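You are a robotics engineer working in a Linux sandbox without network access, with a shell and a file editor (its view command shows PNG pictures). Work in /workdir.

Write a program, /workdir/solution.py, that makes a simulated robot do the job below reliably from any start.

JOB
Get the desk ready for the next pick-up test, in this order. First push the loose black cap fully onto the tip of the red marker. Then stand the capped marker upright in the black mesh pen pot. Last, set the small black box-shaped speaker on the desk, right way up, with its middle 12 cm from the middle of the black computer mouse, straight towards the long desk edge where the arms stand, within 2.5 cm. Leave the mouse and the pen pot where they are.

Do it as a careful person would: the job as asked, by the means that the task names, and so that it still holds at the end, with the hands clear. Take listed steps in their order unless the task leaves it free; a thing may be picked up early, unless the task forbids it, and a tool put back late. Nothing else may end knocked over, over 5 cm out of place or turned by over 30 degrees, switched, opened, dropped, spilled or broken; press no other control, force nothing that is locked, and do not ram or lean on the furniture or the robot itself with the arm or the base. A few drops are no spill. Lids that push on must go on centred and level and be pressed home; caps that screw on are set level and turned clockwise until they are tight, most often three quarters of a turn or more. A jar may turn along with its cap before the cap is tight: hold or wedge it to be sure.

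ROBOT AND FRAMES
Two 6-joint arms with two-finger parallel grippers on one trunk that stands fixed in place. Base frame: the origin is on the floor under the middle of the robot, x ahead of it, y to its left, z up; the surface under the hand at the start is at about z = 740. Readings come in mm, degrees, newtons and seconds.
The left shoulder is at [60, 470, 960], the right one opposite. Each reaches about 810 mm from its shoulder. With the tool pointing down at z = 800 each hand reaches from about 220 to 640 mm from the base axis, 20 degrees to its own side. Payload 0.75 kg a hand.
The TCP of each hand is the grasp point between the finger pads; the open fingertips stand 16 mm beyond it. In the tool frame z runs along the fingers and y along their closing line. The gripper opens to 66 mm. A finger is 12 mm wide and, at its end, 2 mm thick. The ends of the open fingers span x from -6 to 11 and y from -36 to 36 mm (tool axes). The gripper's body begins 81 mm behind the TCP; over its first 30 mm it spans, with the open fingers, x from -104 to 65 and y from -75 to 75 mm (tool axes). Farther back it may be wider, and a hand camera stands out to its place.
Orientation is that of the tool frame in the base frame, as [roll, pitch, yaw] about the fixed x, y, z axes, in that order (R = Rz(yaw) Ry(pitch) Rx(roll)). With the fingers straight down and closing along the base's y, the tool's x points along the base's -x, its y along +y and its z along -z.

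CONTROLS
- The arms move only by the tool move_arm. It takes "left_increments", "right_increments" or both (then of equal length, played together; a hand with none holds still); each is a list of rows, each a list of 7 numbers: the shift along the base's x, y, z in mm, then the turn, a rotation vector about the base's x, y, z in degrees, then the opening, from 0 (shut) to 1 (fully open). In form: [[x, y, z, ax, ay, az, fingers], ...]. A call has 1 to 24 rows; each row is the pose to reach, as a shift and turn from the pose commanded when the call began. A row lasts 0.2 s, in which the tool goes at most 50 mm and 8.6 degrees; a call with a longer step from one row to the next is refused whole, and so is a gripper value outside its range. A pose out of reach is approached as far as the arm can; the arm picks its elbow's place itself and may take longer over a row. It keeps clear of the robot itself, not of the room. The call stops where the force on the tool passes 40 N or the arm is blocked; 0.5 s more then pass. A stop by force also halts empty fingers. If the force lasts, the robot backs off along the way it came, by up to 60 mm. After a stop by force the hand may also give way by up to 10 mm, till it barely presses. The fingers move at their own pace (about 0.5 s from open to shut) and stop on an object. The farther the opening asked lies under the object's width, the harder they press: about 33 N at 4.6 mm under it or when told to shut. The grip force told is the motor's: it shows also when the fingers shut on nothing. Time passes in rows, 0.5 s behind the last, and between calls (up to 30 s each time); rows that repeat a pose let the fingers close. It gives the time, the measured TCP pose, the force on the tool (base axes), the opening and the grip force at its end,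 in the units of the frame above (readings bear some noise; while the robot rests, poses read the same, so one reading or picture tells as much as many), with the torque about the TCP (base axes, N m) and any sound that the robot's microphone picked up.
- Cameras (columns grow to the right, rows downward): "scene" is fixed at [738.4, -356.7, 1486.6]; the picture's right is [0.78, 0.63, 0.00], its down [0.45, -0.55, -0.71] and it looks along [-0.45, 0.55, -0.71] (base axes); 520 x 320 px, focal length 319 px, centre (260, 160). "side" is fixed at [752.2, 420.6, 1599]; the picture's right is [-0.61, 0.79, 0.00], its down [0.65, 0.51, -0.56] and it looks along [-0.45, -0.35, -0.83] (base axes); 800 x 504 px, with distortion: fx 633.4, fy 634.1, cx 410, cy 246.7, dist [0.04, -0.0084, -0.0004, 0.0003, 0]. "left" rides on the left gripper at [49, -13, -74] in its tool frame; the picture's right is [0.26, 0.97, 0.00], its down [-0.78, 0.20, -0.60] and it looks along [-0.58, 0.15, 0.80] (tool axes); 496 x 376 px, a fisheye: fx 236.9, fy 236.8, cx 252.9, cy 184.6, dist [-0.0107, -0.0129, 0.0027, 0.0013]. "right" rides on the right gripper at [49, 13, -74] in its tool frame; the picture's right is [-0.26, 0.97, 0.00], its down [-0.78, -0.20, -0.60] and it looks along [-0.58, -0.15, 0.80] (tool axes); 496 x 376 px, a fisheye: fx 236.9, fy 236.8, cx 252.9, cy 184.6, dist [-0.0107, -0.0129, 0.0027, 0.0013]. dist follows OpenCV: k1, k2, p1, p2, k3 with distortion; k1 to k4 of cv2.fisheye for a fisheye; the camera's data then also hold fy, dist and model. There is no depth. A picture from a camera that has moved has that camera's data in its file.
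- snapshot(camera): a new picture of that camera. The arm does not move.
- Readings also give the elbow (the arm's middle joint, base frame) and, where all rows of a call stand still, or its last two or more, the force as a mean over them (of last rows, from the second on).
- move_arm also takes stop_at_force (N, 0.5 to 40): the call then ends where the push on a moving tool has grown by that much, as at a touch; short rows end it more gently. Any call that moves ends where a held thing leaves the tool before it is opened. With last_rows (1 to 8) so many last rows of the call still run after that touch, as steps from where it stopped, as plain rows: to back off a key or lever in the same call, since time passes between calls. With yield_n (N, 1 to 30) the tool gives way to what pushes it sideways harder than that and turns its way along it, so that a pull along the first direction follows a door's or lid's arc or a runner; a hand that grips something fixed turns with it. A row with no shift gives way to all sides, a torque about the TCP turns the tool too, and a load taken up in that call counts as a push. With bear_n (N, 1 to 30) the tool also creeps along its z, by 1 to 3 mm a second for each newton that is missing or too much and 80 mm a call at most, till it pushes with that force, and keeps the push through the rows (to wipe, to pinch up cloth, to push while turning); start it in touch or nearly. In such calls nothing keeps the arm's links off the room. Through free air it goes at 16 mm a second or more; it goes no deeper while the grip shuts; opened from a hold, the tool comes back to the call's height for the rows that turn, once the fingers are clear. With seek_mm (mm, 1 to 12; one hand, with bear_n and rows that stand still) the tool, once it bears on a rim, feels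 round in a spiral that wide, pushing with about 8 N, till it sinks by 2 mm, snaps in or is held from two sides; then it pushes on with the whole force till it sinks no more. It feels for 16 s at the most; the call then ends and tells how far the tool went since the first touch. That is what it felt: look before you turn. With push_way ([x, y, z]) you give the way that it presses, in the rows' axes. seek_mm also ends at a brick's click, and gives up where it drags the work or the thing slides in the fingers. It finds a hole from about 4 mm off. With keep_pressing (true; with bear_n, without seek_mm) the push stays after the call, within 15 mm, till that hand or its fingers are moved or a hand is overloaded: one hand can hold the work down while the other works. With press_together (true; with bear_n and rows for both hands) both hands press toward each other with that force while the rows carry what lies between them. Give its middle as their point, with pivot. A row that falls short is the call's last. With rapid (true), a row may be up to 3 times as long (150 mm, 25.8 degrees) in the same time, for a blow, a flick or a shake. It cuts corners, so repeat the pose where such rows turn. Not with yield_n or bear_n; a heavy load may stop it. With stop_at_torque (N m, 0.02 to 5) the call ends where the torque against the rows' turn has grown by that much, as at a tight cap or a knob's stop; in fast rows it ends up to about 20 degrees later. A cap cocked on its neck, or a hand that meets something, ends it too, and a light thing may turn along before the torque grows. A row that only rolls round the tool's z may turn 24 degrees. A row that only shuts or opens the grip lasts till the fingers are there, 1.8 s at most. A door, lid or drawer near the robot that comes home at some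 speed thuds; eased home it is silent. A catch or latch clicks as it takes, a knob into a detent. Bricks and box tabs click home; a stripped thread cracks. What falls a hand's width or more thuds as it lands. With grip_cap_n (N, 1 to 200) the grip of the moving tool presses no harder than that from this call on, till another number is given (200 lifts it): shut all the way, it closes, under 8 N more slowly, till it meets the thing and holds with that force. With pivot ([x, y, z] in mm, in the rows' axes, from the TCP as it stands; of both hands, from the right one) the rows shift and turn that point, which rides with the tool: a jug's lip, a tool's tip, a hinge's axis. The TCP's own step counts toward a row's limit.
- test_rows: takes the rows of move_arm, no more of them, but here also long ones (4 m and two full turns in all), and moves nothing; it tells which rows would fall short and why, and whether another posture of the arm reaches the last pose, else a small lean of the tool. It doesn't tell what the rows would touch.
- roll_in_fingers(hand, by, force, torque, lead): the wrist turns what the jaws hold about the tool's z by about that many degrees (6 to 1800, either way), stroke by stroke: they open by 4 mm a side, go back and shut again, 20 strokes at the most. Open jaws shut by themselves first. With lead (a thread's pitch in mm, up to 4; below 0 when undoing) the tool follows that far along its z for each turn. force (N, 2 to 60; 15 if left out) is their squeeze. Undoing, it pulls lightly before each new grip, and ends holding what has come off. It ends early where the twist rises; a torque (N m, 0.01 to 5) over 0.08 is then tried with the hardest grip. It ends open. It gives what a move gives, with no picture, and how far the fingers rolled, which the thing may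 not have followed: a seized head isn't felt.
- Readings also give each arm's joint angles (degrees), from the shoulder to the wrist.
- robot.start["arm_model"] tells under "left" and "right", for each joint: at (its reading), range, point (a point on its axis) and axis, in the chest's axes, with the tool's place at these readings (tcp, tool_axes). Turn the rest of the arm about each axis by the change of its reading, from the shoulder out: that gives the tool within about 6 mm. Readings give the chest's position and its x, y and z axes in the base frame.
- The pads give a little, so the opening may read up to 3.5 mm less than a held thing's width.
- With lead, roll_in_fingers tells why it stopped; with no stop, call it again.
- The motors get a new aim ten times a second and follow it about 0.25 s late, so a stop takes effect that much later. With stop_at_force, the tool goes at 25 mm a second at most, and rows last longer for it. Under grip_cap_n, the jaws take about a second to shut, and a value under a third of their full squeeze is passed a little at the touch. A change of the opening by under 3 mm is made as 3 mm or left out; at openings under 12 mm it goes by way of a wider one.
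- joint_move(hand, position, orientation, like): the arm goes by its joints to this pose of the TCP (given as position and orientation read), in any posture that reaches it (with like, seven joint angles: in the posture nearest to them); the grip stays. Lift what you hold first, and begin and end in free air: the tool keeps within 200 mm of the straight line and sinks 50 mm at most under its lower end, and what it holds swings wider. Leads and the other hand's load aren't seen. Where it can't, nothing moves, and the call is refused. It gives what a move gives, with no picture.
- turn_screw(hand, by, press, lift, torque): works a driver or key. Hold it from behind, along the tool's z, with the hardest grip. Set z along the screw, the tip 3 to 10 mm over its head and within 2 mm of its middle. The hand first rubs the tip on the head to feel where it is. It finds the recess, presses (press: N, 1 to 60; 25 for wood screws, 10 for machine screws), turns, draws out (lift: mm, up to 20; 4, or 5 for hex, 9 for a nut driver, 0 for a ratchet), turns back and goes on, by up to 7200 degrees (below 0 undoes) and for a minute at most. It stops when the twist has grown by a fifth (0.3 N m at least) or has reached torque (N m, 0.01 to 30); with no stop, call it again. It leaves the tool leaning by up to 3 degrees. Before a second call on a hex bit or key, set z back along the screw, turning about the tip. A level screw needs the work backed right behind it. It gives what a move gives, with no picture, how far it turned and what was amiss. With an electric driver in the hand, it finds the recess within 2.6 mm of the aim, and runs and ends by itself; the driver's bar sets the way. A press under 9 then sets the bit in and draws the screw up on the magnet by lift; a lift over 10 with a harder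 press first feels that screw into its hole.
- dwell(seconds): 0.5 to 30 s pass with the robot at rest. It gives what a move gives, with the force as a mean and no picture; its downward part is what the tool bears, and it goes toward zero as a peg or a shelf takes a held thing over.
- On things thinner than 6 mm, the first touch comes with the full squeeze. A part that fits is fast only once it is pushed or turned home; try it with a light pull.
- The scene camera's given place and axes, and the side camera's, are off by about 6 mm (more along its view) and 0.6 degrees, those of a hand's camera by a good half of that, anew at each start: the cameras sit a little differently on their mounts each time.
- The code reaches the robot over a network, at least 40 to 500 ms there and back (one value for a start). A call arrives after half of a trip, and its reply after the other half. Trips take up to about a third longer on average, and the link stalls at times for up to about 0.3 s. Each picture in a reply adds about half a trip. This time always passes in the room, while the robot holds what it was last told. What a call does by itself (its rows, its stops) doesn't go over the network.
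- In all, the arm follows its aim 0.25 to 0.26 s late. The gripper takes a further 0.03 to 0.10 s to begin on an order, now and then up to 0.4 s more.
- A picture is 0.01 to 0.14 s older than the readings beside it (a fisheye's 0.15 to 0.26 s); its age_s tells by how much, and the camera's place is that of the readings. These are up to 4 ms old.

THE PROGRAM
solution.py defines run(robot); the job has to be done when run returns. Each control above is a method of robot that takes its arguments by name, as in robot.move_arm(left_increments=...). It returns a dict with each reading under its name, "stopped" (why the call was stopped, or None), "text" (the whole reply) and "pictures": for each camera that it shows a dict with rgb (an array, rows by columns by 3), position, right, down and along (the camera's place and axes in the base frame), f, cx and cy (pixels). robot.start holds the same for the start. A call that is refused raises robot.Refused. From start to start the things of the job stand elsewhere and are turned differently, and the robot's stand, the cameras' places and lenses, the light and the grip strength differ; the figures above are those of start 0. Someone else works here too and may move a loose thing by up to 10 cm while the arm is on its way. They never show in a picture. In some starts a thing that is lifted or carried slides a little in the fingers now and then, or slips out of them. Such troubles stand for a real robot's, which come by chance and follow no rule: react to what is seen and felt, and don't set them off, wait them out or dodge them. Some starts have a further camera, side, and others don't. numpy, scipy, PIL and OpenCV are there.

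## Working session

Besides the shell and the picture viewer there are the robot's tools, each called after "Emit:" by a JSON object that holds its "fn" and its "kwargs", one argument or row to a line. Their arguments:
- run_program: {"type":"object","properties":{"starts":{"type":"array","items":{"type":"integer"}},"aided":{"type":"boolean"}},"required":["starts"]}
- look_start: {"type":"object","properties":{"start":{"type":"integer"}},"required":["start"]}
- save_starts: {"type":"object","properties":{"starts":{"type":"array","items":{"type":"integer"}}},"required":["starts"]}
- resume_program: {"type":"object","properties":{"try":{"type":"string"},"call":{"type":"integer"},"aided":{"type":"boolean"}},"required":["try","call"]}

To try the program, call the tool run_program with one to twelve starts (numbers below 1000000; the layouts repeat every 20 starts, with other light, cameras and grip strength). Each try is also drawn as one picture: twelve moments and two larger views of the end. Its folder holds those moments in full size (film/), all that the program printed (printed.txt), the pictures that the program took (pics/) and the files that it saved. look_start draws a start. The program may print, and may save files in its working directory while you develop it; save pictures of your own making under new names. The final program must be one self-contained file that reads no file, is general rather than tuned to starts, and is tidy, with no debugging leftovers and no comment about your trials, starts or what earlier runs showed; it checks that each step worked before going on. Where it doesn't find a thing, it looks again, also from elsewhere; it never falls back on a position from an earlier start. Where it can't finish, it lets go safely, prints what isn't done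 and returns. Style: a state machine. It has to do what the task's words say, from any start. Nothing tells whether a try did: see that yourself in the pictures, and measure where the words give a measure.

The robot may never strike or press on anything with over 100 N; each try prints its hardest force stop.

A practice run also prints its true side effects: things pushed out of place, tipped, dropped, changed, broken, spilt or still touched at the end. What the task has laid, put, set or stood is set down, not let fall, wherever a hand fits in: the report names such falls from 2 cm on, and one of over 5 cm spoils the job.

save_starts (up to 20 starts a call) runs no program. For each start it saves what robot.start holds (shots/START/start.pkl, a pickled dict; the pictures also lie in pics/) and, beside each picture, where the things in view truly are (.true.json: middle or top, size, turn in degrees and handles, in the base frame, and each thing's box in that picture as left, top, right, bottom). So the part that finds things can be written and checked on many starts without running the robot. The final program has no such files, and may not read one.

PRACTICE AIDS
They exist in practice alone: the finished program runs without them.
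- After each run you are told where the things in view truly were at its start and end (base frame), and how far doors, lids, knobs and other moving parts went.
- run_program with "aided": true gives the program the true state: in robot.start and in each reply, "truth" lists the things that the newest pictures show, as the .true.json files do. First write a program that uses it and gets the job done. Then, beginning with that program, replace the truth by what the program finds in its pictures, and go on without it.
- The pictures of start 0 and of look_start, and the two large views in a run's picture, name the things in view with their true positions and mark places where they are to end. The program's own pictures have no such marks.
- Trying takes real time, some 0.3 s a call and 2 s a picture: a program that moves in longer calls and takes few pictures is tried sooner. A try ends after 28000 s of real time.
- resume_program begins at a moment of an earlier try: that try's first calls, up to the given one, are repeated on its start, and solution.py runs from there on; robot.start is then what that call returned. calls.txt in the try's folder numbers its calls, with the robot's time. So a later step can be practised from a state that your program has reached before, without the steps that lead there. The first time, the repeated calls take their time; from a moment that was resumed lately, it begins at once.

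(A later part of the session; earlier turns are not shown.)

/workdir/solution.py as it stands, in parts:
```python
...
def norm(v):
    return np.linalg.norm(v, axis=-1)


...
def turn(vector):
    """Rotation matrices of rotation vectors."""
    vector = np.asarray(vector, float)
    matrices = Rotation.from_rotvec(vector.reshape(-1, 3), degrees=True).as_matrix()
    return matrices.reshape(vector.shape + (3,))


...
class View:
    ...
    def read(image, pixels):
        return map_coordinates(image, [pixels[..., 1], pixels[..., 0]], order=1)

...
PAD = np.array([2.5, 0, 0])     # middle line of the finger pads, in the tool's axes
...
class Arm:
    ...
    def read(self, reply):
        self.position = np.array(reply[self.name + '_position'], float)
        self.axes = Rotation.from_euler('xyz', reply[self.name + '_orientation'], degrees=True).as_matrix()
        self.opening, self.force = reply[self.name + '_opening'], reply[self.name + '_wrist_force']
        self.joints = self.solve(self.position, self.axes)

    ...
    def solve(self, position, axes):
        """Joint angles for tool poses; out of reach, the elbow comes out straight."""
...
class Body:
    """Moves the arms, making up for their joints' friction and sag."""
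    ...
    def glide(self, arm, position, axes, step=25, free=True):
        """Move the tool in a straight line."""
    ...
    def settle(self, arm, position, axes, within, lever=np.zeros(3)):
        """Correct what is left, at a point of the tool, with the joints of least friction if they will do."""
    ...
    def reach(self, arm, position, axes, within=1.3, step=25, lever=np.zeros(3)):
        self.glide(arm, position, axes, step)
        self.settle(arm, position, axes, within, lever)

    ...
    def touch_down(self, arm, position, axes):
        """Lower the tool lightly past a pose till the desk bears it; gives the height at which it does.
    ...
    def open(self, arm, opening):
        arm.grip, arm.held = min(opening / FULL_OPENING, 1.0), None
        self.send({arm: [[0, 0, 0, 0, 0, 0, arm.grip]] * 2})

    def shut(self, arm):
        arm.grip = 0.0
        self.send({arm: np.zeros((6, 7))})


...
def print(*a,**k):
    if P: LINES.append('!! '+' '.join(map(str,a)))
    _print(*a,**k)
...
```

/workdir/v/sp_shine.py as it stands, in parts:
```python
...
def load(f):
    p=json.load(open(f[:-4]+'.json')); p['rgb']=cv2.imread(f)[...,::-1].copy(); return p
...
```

```bash
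cd /workdir && cat > v/x_loose.py <<'E'


# ---- experiment
STATES={'045_start93':213,'042_start69':236,'044_start81':349,'041_start41':None}
def run(robot):
    import pickle,glob
    key=lambda r:np.r_[r['left_position'],r['right_position']]
    for name in STATES:
        L=pickle.load(open(glob.glob(f'/workdir/runs/{name}*')[0]+'/log.pkl','rb'))
        hit=[i for i,(n,k,r) in enumerate(L) if n=='move_arm' and norm(key(r)-key(robot.start))<0.5]
        if hit: break
    i=hit[-1] if len(hit)==1 else hit[0]
    class R:
        start={**L[0][2]}; Refused=robot.Refused
        def move_arm(s,**k):
            r=robot.move_arm(**k)
            for t in r.get('truth') or []:
                if t['name']=='small speaker': s.sp=np.array(t['centre'])
            return r
    r=R(); body=Body(r)
    arm=body.arms['left_increments' not in L[i][1]]
    for m in body.arms:
        p,a=m.position,m.axes
        for n,k,q in L[:i+1]:
            if n=='move_arm' and k.get(m.name+'_increments'):
                x=np.array(k[m.name+'_increments'][-1]); p,a=p+x[:3],turn(x[3:6])@a; m.grip=x[6]
                if q['stopped'] or any('reach' in w for w in q): m.read(q); p,a=m.position,m.axes
        m.read(robot.start); m.command=m.solve(p,a); m.sag=m.command-m.joints
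    position,axes=arm.position.copy(),arm.axes.copy()
    body.glide(arm,position+20*Z,axes,step=8); 
    across=axes[:,1]; along=np.cross(across,Z); foot=position+axes@(PAD+12*Z); foot[2]=position[2]-16
    def lifted():
        body.glide(arm,position+16*Z,axes,step=8); body.settle(arm,position+16*Z,axes,3); return r.sp[2]>752.5
    def press(p,a,force):
        body.glide(arm,p+6*Z,a,step=8,free=False)
        for d in range(0,33,4):
            body.glide(arm,p-d*Z,a,step=8,free=False)
            if arm.force[2]>force or arm.position[2]-(p[2]-d)>force: break
        o=f'({arm.position[2]-position[2]:.0f},{arm.force[2]:.0f})'
        body.glide(arm,arm.position+4*Z,a,step=8,free=False)
        return o
    def rock(v,force):
        m=turn(v); return press(foot+m@(position-foot),m@axes,force)
    S={'press':lambda:rock(0*Z,18),'steep8':lambda:rock(8*across,16),'flat8':lambda:rock(-8*across,16),'roll+':lambda:rock(8*along,16),'roll-':lambda:rock(-8*along,16)}
    first=True
    for rep in range(2):
      for s,f in S.items():
        try:
            for t in range(3):
                if not first:
                    body.reach(arm,position+8*Z,axes,within=2); h=body.touch_down(arm,position,axes); body.glide(arm,np.append(position[:2],h+2.5),axes,free=False); body.shut(arm)
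                    body.glide(arm,position+16*Z,axes,step=8)
                first=False
                body.touch_down(arm,position,axes); body.glide(arm,position,axes,free=False); w=arm.opening; body.open(arm,w+13)
                if lifted(): break
            else: print(s,'not stuck'); continue
            out=[]
            for k in range(2):
                out.append(f())
                if not lifted(): out.append('FREE'); break
            print(s,w,*out)
        except Trouble as e: print(s,'T',str(e)[:50]); body.glide(arm,arm.position+16*Z,axes,free=False)
E
cat src/[a-g]_*.py v/x_loose.py > solution.py; grep -n "touch" runs/041_start41/trace.txt runs/042_start69/trace.txt runs/044_start81/trace.txt | tail -12 | cut -c1-70; head -3 runs/044_start81/calls.txt
```

```text
runs/041_start41/trace.txt:75:[234 384s]    touch 3.2 [-8.8, 7.0, 12.6
runs/041_start41/trace.txt:81:[260 429s]    touch 1.8 [3.2, -8.2, 6.3]
runs/042_start69/trace.txt:18:[53 132s]    touch 1.8 [0.1, -0.7, 6.7]
runs/042_start69/trace.txt:61:[179 345s]    touch 1.5 [4.7, 9.0, 11.6]
runs/042_start69/trace.txt:73:[217 412s]    touch 1.1 [-1.3, 0.2, 9.7]
runs/042_start69/trace.txt:79:[236 439s]    touch -0.1 [-11.7, -12.9, 
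runs/044_start81/trace.txt:8:[24 44s]    touch 0.8 [5.8, 13.6, 10.3]
runs/044_start81/trace.txt:14:[45 80s]    touch 0.1 [1.1, 0.7, 11.0]
runs/044_start81/trace.txt:25:[92 166s]    touch 4.2 [6.6, -10.5, 10.9
runs/044_start81/trace.txt:92:[287 480s]    touch -2.4 [-14.3, -12.3, 
runs/044_start81/trace.txt:104:[328 546s]    touch 3.0 [7.9, -6.9, 9.4
runs/044_start81/trace.txt:110:[349 586s]    touch 2.5 [-2.2, 5.5, 9.9
1 9.6 s move_arm
2 9.8 s snapshot
3 10.0 s snapshot
```

Emit:
{"fn": "resume_program", "kwargs": {
  "try": "045_start93",
  "call": 213,
  "aided": true
}}

```text
start 93: the program ran to its end; ended at 1173 s after 324 calls; force stops 0; side effects: speaker is still touched; picture: runs/046_start93/film.png
truly, at the start (base frame, mm): red marker middle [463.0, 50.0, 746.0], turned -90.0 degrees; pen pot middle [452.0, 180.0, 789.0], turned -35.0 degrees; small speaker middle [674.0, 130.0, 750.0], turned -29.0 degrees; desk top [645.0, -300.0, 740.0], turned -90.0 degrees; computer mouse middle [665.0, -48.0, 760.0], turned -89.0 degrees; red marker cap middle [550.0, 30.0, 765.0], turned -90.0 degrees
truly, at the end (base frame, mm): red marker middle [451.0, 167.0, 807.0], turned -98.0 degrees; pen pot middle [452.0, 180.0, 789.0], turned -35.0 degrees; small speaker middle [555.0, -52.0, 769.0], turned -45.0 degrees; desk top [645.0, -300.0, 740.0], turned -90.0 degrees; computer mouse middle [665.0, -48.0, 760.0], turned -89.0 degrees; main mouse button middle [691.0, -35.0, 763.0], turned to -0.0 degrees (shut 0.0, open 2.0); menu mouse button middle [695.0, -60.0, 762.0], turned to -0.0 degrees (shut 0.0, open 2.0); scroll wheel middle [696.0, -47.0, 761.0], turned to -0.0 degrees (shut 0.0, open 360.0); usb cable middle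 [715.0, -185.0, 747.0]; red marker cap middle [451.0, 167.0, 857.0], turned -165.0 degrees; small usb plug middle [642.0, -312.0, 772.0], turned -2.0 degrees; round power plug middle [695.0, -334.0, 774.0], turned -2.0 degrees; forward arrow key middle [871.0, -39.0, 760.0], slid to -0.0 (shut 0.0, open 2.0); down arrow key middle [870.0, -20.0, 760.0], slid to -0.0 (shut 0.0, open 2.0); back arrow key middle [870.0, -1.0, 760.0], slid to -0.0 (shut 0.0, open 2.0); board power socket middle [695.0, -350.0, 774.0], slid to 0.0 (shut 0.0, open 0.0)
truly, parts that move: main mouse button turns from 0 (shut) to 2 (open) degrees: -0 at the start, -0 to -0 on the way, -0 at the end; scroll wheel turns from 0 (shut) to 360 (open) degrees: -0 at the start, -0 to -0 on the way, -0 at the end; menu mouse button turns from 0 (shut) to 2 (open) degrees: -0 at the start, -0 to -0 on the way, -0 at the end; back arrow key slides from 0 (shut) to 2 (open) mm: -0 at the start, -0 to -0 on the way, -0 at the end; down arrow key slides from 0 (shut) to 2 (open) mm: -0 at the start, -0 to -0 on the way, -0 at the end; second alt key slides from 0 (shut) to 2 (open) mm: -0 at the start, -0 to -0 on the way, -0 at the end; second ctrl key slides from 0 (shut) to 2 (open) mm: -0 at the start, -0 to -0 on the way, -0 at the end; space key slides from 0 (shut) to 2 (open) mm: -0 at the start, -0 to -0 on the way, -0 at the end
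press 33.1 (-1,8) (-1,8)
steep8 33.4 (21,2) (32,4)
flat8 33.3 (0,7) (-0,13)
roll+ 33.4 (-0,7) (-0,8)
roll- 33.4 (1,8) (1,8)
press 33.4 (-2,9) (-2,10)
steep8 33.4 (30,4) (26,3)
flat8 33.4 (0,9) (0,11)
roll+ 33.4 (0,6) (0,7)
roll- 33.4 (1,11) (1,10)
```

```bash
cd /workdir && ls && wc -l src/*.py && cat mk.sh && cat src/h_job.py
```

```text
crop.py
dev
keep_031.py
mk.sh
mont.py
pics
runs
shots
solution.py
src
src_027
src_035
src_041
src_042
src_043
src_045
start0
tabul.py
v
   72 src/a_head.py
  187 src/b_shapes.py
  199 src/c_vision.py
  371 src/d_arm.py
  192 src/e_eyes.py
  236 src/f_plan.py
  192 src/g_join.py
  430 src/h_job.py
 1879 total
#!/bin/bash
# mk.sh [final]
cd /workdir; cat src/[a-z]_*.py > solution.py; [ "$1" = final ] || cat v/trace.py >> solution.py; python3 -c "import ast;ast.parse(open('solution.py').read())"
# ---------------------------------------------------------------- the job

SPEAKER_OFFSET = np.array([-120.0, 0])      # from the mouse, towards the desk's edge at the robot
LOOKOUTS = [(480, 110), (600, 40), (400, 20), (560, 220)]
FARTHEST_MOVE = 140     # of a thing that someone else shifts
MOST_TROUBLES, MOST_PICKS = 14, 24


@dataclass
class Route:
    """How a thing gets into a hand: `arm` takes it, and sets it down for the `takers` if there are any."""
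    cost: float
    name: str
    arm: Arm
    grips: Grips
    takers: list = None


class Job:
    """The state machine: each state is a method that gives the next one, or None at the end."""

    def __init__(self, robot):
        self.robot = robot
        self.mishaps = Trouble, robot.Refused, np.linalg.LinAlgError
        self.body = Body(robot)
        self.arms = self.body.arms
        self.eyes = Eyes(self.body)
        self.random = np.random.default_rng(0)
        self.things, self.picks = {}, []
        self.lost = set()       # the names of things that have been moved, it is not yet known where to
        self.misses = []        # the arms and grips with which a pick has failed
        self.troubles = Counter()   # by the state in which they came
        self.looked = 0         # the number of moves made when the desk was last seen
        self.join = None        # while the cap is being put on
        self.relay = None       # an arm that is to set its load down, and the arms that are to take it
        self.deliveries = 0     # how often the speaker has been set down before the mouse
        self.capped = self.stood = self.placed = False

    def run(self):
        state = self.begin
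        while state:
            try:
                state = state()
            except self.mishaps as trouble:
                print(f'{state.__name__}: {trouble}')
                self.troubles[state.__name__] += 1
                hopeful = sum(self.troubles.values()) < MOST_TROUBLES and len(self.picks) < MOST_PICKS
                state = self.recover if hopeful else self.give_up
        steps = {'capping the marker': self.capped, 'standing the marker in the pot': self.stood,
                 'setting the speaker down before the mouse': self.placed}
        undone = [step for step, done in steps.items() if not done]
        print('Not done: ' + '; '.join(undone) if undone else 'The desk is ready.')

    # ---- states

    def begin(self):
        pictures = self.robot.start['pictures']
        for arm in self.arms:
            self.eyes.calibrate(arm, pictures[arm.name])
        self.things = self.eyes.survey(self.on_desk(), pictures)
        return self.survey if self.needed() - set(self.things) else self.choose

    def survey(self):
        """Look at the whole desk, from other places too if need be, and judge what is done."""
        found, doubtful = {}, {}
        for lookout in LOOKOUTS:
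            for arm in sorted(self.arms, key=lambda a: not a.held):
                self.withdraw(arm, lookout if lookout[1] > 100 or arm.side > 0 else (lookout[0], 250))
            before = {name: thing.xy for name, thing in self.things.items()}
            for name, thing in self.eyes.survey(self.on_desk()).items():
                if thing.score > 0.55 or norm(thing.xy - before.get(name, np.inf)) < FARTHEST_MOVE:
                    found[name] = self.note(thing)
                else:
                    doubtful[name] = best_first([thing, doubtful.get(name, thing)])[0]
            self.looked = self.body.moves
            if self.capped and not self.holder('marker') and 'pot' in found:
                lying = 'marker' in found and found['marker'].score > 0.7
                self.stood = self.eyes.red_in(found['pot']) and (self.stood or not lying)
            if self.stood:
                self.things.pop('marker', None)
            if self.needed() <= set(found):
                break
        hidden = set(self.things) - self.lost if any(arm.held for arm in self.arms) else set()  # by a waiting hand
        for name in sorted(self.needed() - set(found) - hidden):
            if name not in doubtful:
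                raise Trouble(f'the {name} is not in sight')
            self.note(doubtful[name])
        self.placed = self.stood and self.speaker_in_place()
        return self.choose

    def choose(self):
        if self.relay:
            return self.pass_on
        if not self.capped:
            return self.cap_marker if self.holder('marker') and self.holder('cap') else self.fetch_parts
        if not self.stood:
            return self.stand_marker if self.holder('marker') else self.fetch_marker
        if not self.placed:
            if self.holder('speaker'):
                return self.place_speaker
            return self.fetch_speaker if self.things['speaker'].shape is SPEAKER else self.turn_speaker
        return None

    def fetch_parts(self):
        """Take the next step towards having the marker in one hand and the cap in the other."""
        plans = []
        for holder, capper in (self.arms, self.arms[::-1]):
            if self.holder('marker') in (None, holder) and self.holder('cap') in (None, capper):
                plans.append([self.route(name, [arm], sequel) for name, arm, sequel in (
                    ('marker', holder, lambda arm, held: 0),
                    ('cap', capper, lambda arm, held: self.standing(arm, with_cap_on(held)).cost)) if not arm.held])
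        routes = min(plans, key=lambda plan: sum(route.cost for route in plan))
        return self.take(min(routes, key=lambda route: not route.takers))

    def fetch_marker(self):
        return self.take(self.route('marker', self.arms, lambda arm, held: self.standing(arm, held).cost))

    def fetch_speaker(self):
        return self.take(self.route('speaker', self.arms, lambda arm, held: self.delivery(arm, held).cost))

    def turn_speaker(self):
        """Give a speaker that has fallen over a quarter turn towards upright."""
        route = self.route('speaker', self.arms, lambda arm, held: self.relaying(arm, tipped_up(held), self.arms).cost)
        self.take(route)
        if not route.takers:
            route.arm.held = tipped_up(route.arm.held)
            self.relay = route.arm, self.arms
        return self.choose

    def pass_on(self):
        """Set a thing on bare desk, where it can be taken with a better grip."""
        arm, takers = self.relay
        self.put_aside(arm, takers)
        self.relay = None
        return self.survey

    def cap_marker(self):
        body, holder, capper = self.body, self.holder('marker'), self.holder('cap')
        for arm in self.arms:
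            self.eyes.check_hold(arm)
            if not arm.held.fit_for_capping():
                self.relay = arm, [arm]
                return self.choose
        holding, _, capping, waiting = plan_meeting(holder, capper, self.others(), self.eyes, self.random)
        if not np.isfinite(holding.cost):
            raise Trouble('the hands cannot meet')
        self.travel(capper, waiting.position, waiting.axes)
        self.travel(holder, holding.position, holding.axes)
        self.glance()
        body.settle(holder, holding.position, holding.axes, within=4)
        self.join = Join(body, self.eyes, holder, capper)
        body.reach(capper, capping.position, capping.axes, within=4)
        self.join.slide_on(self.random)
        self.join.press()
        capper.held = with_cap_on(Held(CAP, *self.join.in_fingers(1, self.join.values)))
        self.capped, self.join = True, None
        body.open(holder, 40)
        body.glide(holder, holder.position - 55 * holder.axes[:, 2], holder.axes)
        self.eyes.check_hold(capper)
        return self.choose

    def stand_marker(self):
        body, arm = self.body, self.holder('marker')
        self.withdraw(body.other(arm))
        pose = self.standing(arm, arm.held)
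        if not np.isfinite(pose.cost):
            self.relay = arm, [body.other(arm)]
            return self.choose
        outward, failures = unit(pose.axes[:, 2] * [1, 1, 0]), self.troubles['stand_marker']
        behind = 125 * Z - 120 * outward + 40 * (-1) ** failures * np.cross(Z, outward)
        nod = max(np.degrees(np.arccos(-pose.axes[2, 2])) - 35, 0)     # brings the pot into the hand camera's view
        self.travel(arm, pose.position + behind, pose.axes @ about(Y, nod))
        self.eyes.check_hold(arm)
        pot = self.look_closely(arm, 'pot', 9, needed=failures < 3)
        pose = self.feasible(self.standing(arm, arm.held, pose.axes), 'pot')
        foot = pose.position + pose.axes @ (arm.held.origin - MARKER_LENGTH * arm.held.axes[:, 0])
        for height in (118, 50):
            body.reach(arm, pose.position + np.append(pot.xy - foot[:2], height), arm.as_read(pose.axes), within=3)
        self.look_closely(arm, 'pot', 6, needed=False)
        pose = self.feasible(self.standing(arm, arm.held, pose.axes), 'pot')
        body.reach(arm, pose.position + 14 * Z, arm.as_read(pose.axes), within=3)
        self.let_go(arm, pose, 40)
        self.stood = True
        return self.survey

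    def place_speaker(self):
        arm = self.holder('speaker')
        pose = self.delivery(arm, arm.held)
        if not np.isfinite(pose.cost):
            self.relay = arm, [self.body.other(arm)]
            return self.choose
        self.deliveries += 1
        self.set_down(arm, pose)
        return self.survey

    def recover(self):
        """Get the hands into free air."""
        for arm in self.arms:
            self.rise(arm)
        return self.survey

    def give_up(self):
        """Set down what the hands hold, as low as can be, and take them away."""
        for arm in self.arms:
            for step in (self.rise, self.put_aside, self.withdraw):
                try:
                    step(arm)
                except self.mishaps as trouble:
                    print(f'give_up: {trouble}')

    # ---- what is where

    def holder(self, name):
        return next((arm for arm in self.arms if arm.held and arm.held.shape.name == name), None)

    def on_desk(self):
        """The shapes that may be on the desk now."""
        parts = [CAPPED] if self.capped else [MARKER, CAP] + [FALLEN_CAP] * bool(self.troubles or 'cap' in self.picks)
        speaker = [SPEAKER] + [ON_SIDE, ON_END] * ('speaker' in self.picks)
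        return [shape for shape in [MOUSE, POT] + speaker + parts if not self.holder(shape.name)]

    def needed(self):
        return {shape.name for shape in self.on_desk()} - ({'marker'} if self.stood else set())

    def note(self, thing):
        """Take over a sighting; a thing that is still where it was keeps the way that it faces."""
        known = self.things.get(thing.shape.name)
        if known and known.near(thing, 30, 30):
            thing.heading = known.heading + wrap(thing.heading - known.heading, thing.shape.period or 360)
        self.things[thing.shape.name] = thing
        self.lost.discard(thing.shape.name)
        return thing

    def speaker_in_place(self):
        speaker, goal = self.things.get('speaker'), self.things['mouse'].xy + SPEAKER_OFFSET
        allowed = min(10 + 2 * self.deliveries, 20)
        return bool(speaker) and speaker.shape is SPEAKER and norm(speaker.xy - goal) < allowed

    def others(self, *names):
        """The things on the desk, but for the named ones; a lost one fills all the room where it may be."""
        things = dict(self.things)
        if self.stood:
            things['pot'] = replace(things['pot'], shape=FULL_POT)
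        for name in self.lost:
            things[name] = replace(things[name], shape=things[name].shape.widened(100))
        return [thing for name, thing in things.items() if name not in names]

    def glance(self):
        """Make sure that nobody has moved a thing while the hands were on their way."""
        if self.looked == self.body.moves:
            return
        self.looked = self.body.moves
        found, moved = self.eyes.survey([thing.shape for thing in self.things.values()]), []
        for name, known in list(self.things.items()):
            distance = norm(found[name].xy - known.xy) if name in found else np.inf
            if 28 < distance < FARTHEST_MOVE:
                moved.append(name)
                self.note(found[name])
            elif distance > 28 and name in {'pot', 'mouse'} - self.lost and self.eyes.gone(known):
                moved.append(name)
                self.lost.add(name)
        if moved:
            raise Trouble('moved meanwhile: ' + ', '.join(moved))

    def look_closely(self, arm, name, within, needed=True):
        """See where a thing is from a hand; the others are taken to be as far from where they were seen."""
        self.glance()
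        thing = self.eyes.close_look(arm, self.things[name], within)
        if thing is None and needed:
            raise Trouble(f'the {name} is not where it was')
        thing = thing or self.things[name]
        shift = np.append(np.clip(thing.xy - self.things[name].xy, -15, 15), 0)
        self.things = {key: replace(other, base=other.base + shift) for key, other in self.things.items()}
        self.things[name] = thing
        return thing

    # ---- plans

    @staticmethod
    def feasible(pose, goal):
        if not np.isfinite(pose.cost):
            raise Trouble(f'the hand cannot get at the {goal}')
        return pose

    def standing(self, arm, held, like=None):
        return plan_standing(arm, held, self.things['pot'], self.others('pot', 'marker', 'cap'), like)

    def delivery(self, arm, held):
        return plan_delivery(arm, held, self.things['mouse'].xy + SPEAKER_OFFSET, self.others('speaker'))

    def relaying(self, arm, held, takers):
        return plan_relay(arm, held, takers, self.others(held.shape.name), self.eyes)

    def route(self, name, arms, sequel):
        """The cheapest way to get a thing into one of some hands, counting the cost of what follows."""
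        thing, others = self.things[name], self.others(name)
        routes, sequels = [], {}
        for arm in arms:
            for grips in grip_sets(thing.shape):
                pose = plan_grasp(arm, thing, grips, others)
                following = sequel(arm, pose.held)
                sequels[arm] = min(following, sequels.get(arm, np.inf))
                routes.append(Route(pose.cost + following, name, arm, grips))
        least = min(sequels.values())
        for arm in self.arms:
            cost = plan_grasp(arm, thing, any_grips(thing.shape), others).cost + 6 * bool(arm.held)
            routes.append(Route(cost + least + 7 + 4 * self.picks.count(name), name, arm, any_grips(thing.shape),
                                [taker for taker in arms if sequels[taker] < least + 2]))
        return min(routes, key=lambda route: route.cost + 4 * self.misses.count((route.arm, route.grips)))

    # ---- moves

    def travel(self, arm, position, axes):
        self.glance()
        self.body.travel(arm, position, axes, self.others())

    def take(self, route):
        arm = self.feasible(route, route.name).arm
        if len(self.picks) >= MOST_PICKS:
            raise Trouble('too many attempts')
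        self.put_aside(arm)
        self.withdraw(self.body.other(arm))
        self.misses.append((arm, route.grips))
        self.pick(arm, route.name, route.grips)
        self.misses.pop()
        self.relay = route.takers and (arm, route.takers)
        return self.choose

    def pick(self, arm, name, grips):
        """Close in on a thing, looking at it twice on the way, and lift it."""
        body = self.body
        pose = self.feasible(plan_grasp(arm, self.things[name], grips, self.others(name)), name)
        arm.grip = grips.opening / FULL_OPENING
        self.travel(arm, pose.back(100), arm.as_read(pose.axes))
        for within, distance in zip((9, 6), (55, 22) if name == 'speaker' else (38, 12)):
            thing = self.look_closely(arm, name, within)
            pose = self.feasible(plan_grasp(arm, thing, grips, self.others(name), pose.axes), name)
            body.reach(arm, pose.back(distance), arm.as_read(pose.axes), within=1 + distance / 12)
        axes = arm.as_read(pose.axes)
        if grips.clear > 8:
            body.reach(arm, pose.position, axes, step=8)
        else:
            body.reach(arm, pose.position + (11 if name == 'speaker' else 6) * Z, axes, step=8)
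            if name != 'speaker':
                body.open(arm, 19)
            height = body.touch_down(arm, pose.position - grips.clear * Z, axes)
            if height > pose.position[2] + 11:
                raise Trouble(f'a finger has landed on the {name}')
            body.glide(arm, np.append(pose.position[:2], height + grips.clear + 1), axes)
        body.shut(arm)
        self.picks.append(name)
        width = thing.shape.size[int(abs(pose.held.axes[1, 1]) > 0.5)]
        if not width - (3.7 if name == 'cap' else 5) < arm.opening < width + 2.5:
            body.open(arm, grips.opening)
            raise Trouble(f'the fingers have not closed properly on the {name}')
        arm.held = pose.held
        del self.things[name]
        body.glide(arm, arm.position + 25 * Z, arm.axes, step=12)

    def put_aside(self, arm, takers=None):
        """Set what a hand holds on bare desk."""
        if arm.held:
            self.withdraw(self.body.other(arm))
            pose = self.feasible(self.relaying(arm, arm.held, takers or [arm]), 'bare desk')
            self.set_down(arm, pose)

    def set_down(self, arm, pose):
        """Carry a thing to where it would lie in a pose of the tool, however it sits in the fingers by then."""
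        shape = pose.held.shape
        axes, origin = pose.axes @ pose.held.axes, pose.position + pose.axes @ pose.held.origin
        self.travel(arm, pose.position + 30 * Z, arm.as_read(pose.axes))
        self.glance()
        self.eyes.check_hold(arm)
        pose = self.feasible(plan_levelling(arm, axes, origin, self.others()), 'desk')
        self.body.reach(arm, pose.position + 16 * Z, arm.as_read(pose.axes), within=2, step=12)
        self.let_go(arm, pose, GRIPS[shape].opening)
        rest = axes @ shape.axes.T
        heading = np.degrees(np.arctan2(rest[1, 0], rest[0, 0]))
        self.things[shape.name] = Thing(shape, origin - rest @ shape.origin, heading)

    def let_go(self, arm, pose, opening):
        """Lower a held thing till it is borne, open the fingers and draw the hand back."""
        body, axes = self.body, arm.as_read(pose.axes)
        position = np.append(pose.position[:2], body.touch_down(arm, pose.position, axes))
        body.glide(arm, position, axes, free=False)
        if pose.held.shape.name == 'speaker':
            self.work_loose(arm, position, axes)
        body.open(arm, opening)
        body.glide(arm, arm.position - 55 * arm.axes[:, 2] + 5 * Z, arm.axes, step=15)

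    def work_loose(self, arm, position, axes):
        """Part the fingers a little, and rock the speaker on the desk for as long as its frame hangs on one."""
        body, held, across = self.body, arm.held, axes[:, 1]
        foot, along = position + axes @ held.origin, np.cross(across, Z)
        rocks = turn([22 * across, -12 * along, 20 * Z, -22 * across, 12 * along, -20 * Z, 12 * across, -12 * across])
        positions, tools = foot + apply(rocks, position - foot), rocks @ axes
        body.open(arm, arm.opening + 13)
        joints = arm.solve(positions, tools)
        free = np.isfinite(arm.strain(joints)) & (gap_to_room(arm.spheres(joints), self.others()) > -2)
        for rocked, tool in [*zip(positions[free], tools[free]), (position, axes)] * 5:
            body.reach(arm, position + 16 * Z, axes, within=3, step=8)
            if self.eyes.left_behind(arm, held, arm.position[2] - position[2]):
                return
            for stage in ((position - 3 * Z, axes), (rocked - 10 * Z, tool), (position, axes)):
                body.glide(arm, *stage, step=8, free=False)

    def rise(self, arm):
        """Lift a hand till it and its load are clear of the other's, of the desk and of the things on it."""
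        join, self.join = self.join, None
        if join:
            join.draw_apart()
        centres, radii = arm.spheres()
        for lift in range(0, 150, 10):
            spheres = centres + lift * Z, radii
            if min(gap_to_room(spheres, self.others()), (spheres[0][:, 2] - radii).min() - DESK) > 20:
                break
        if lift:
            self.body.glide(arm, arm.position + lift * Z, arm.axes, step=15)

    def withdraw(self, arm, lookout=(480, 330)):
        """Take a hand out of the other's way: up to a lookout, or with its load low over bare desk."""
        pose = plan_waiting(arm, lookout[0] - 190, self.others(), self.eyes) if arm.held else Pose()
        position, axes = (pose.position + 25 * Z, pose.axes) if np.isfinite(pose.cost) else arm.lookout(*lookout)
        if norm(position - arm.position) > 30:
            arm.grip = 0 if arm.held else 1
            self.travel(arm, position, axes)


def run(robot):
    Job(robot).run()
```

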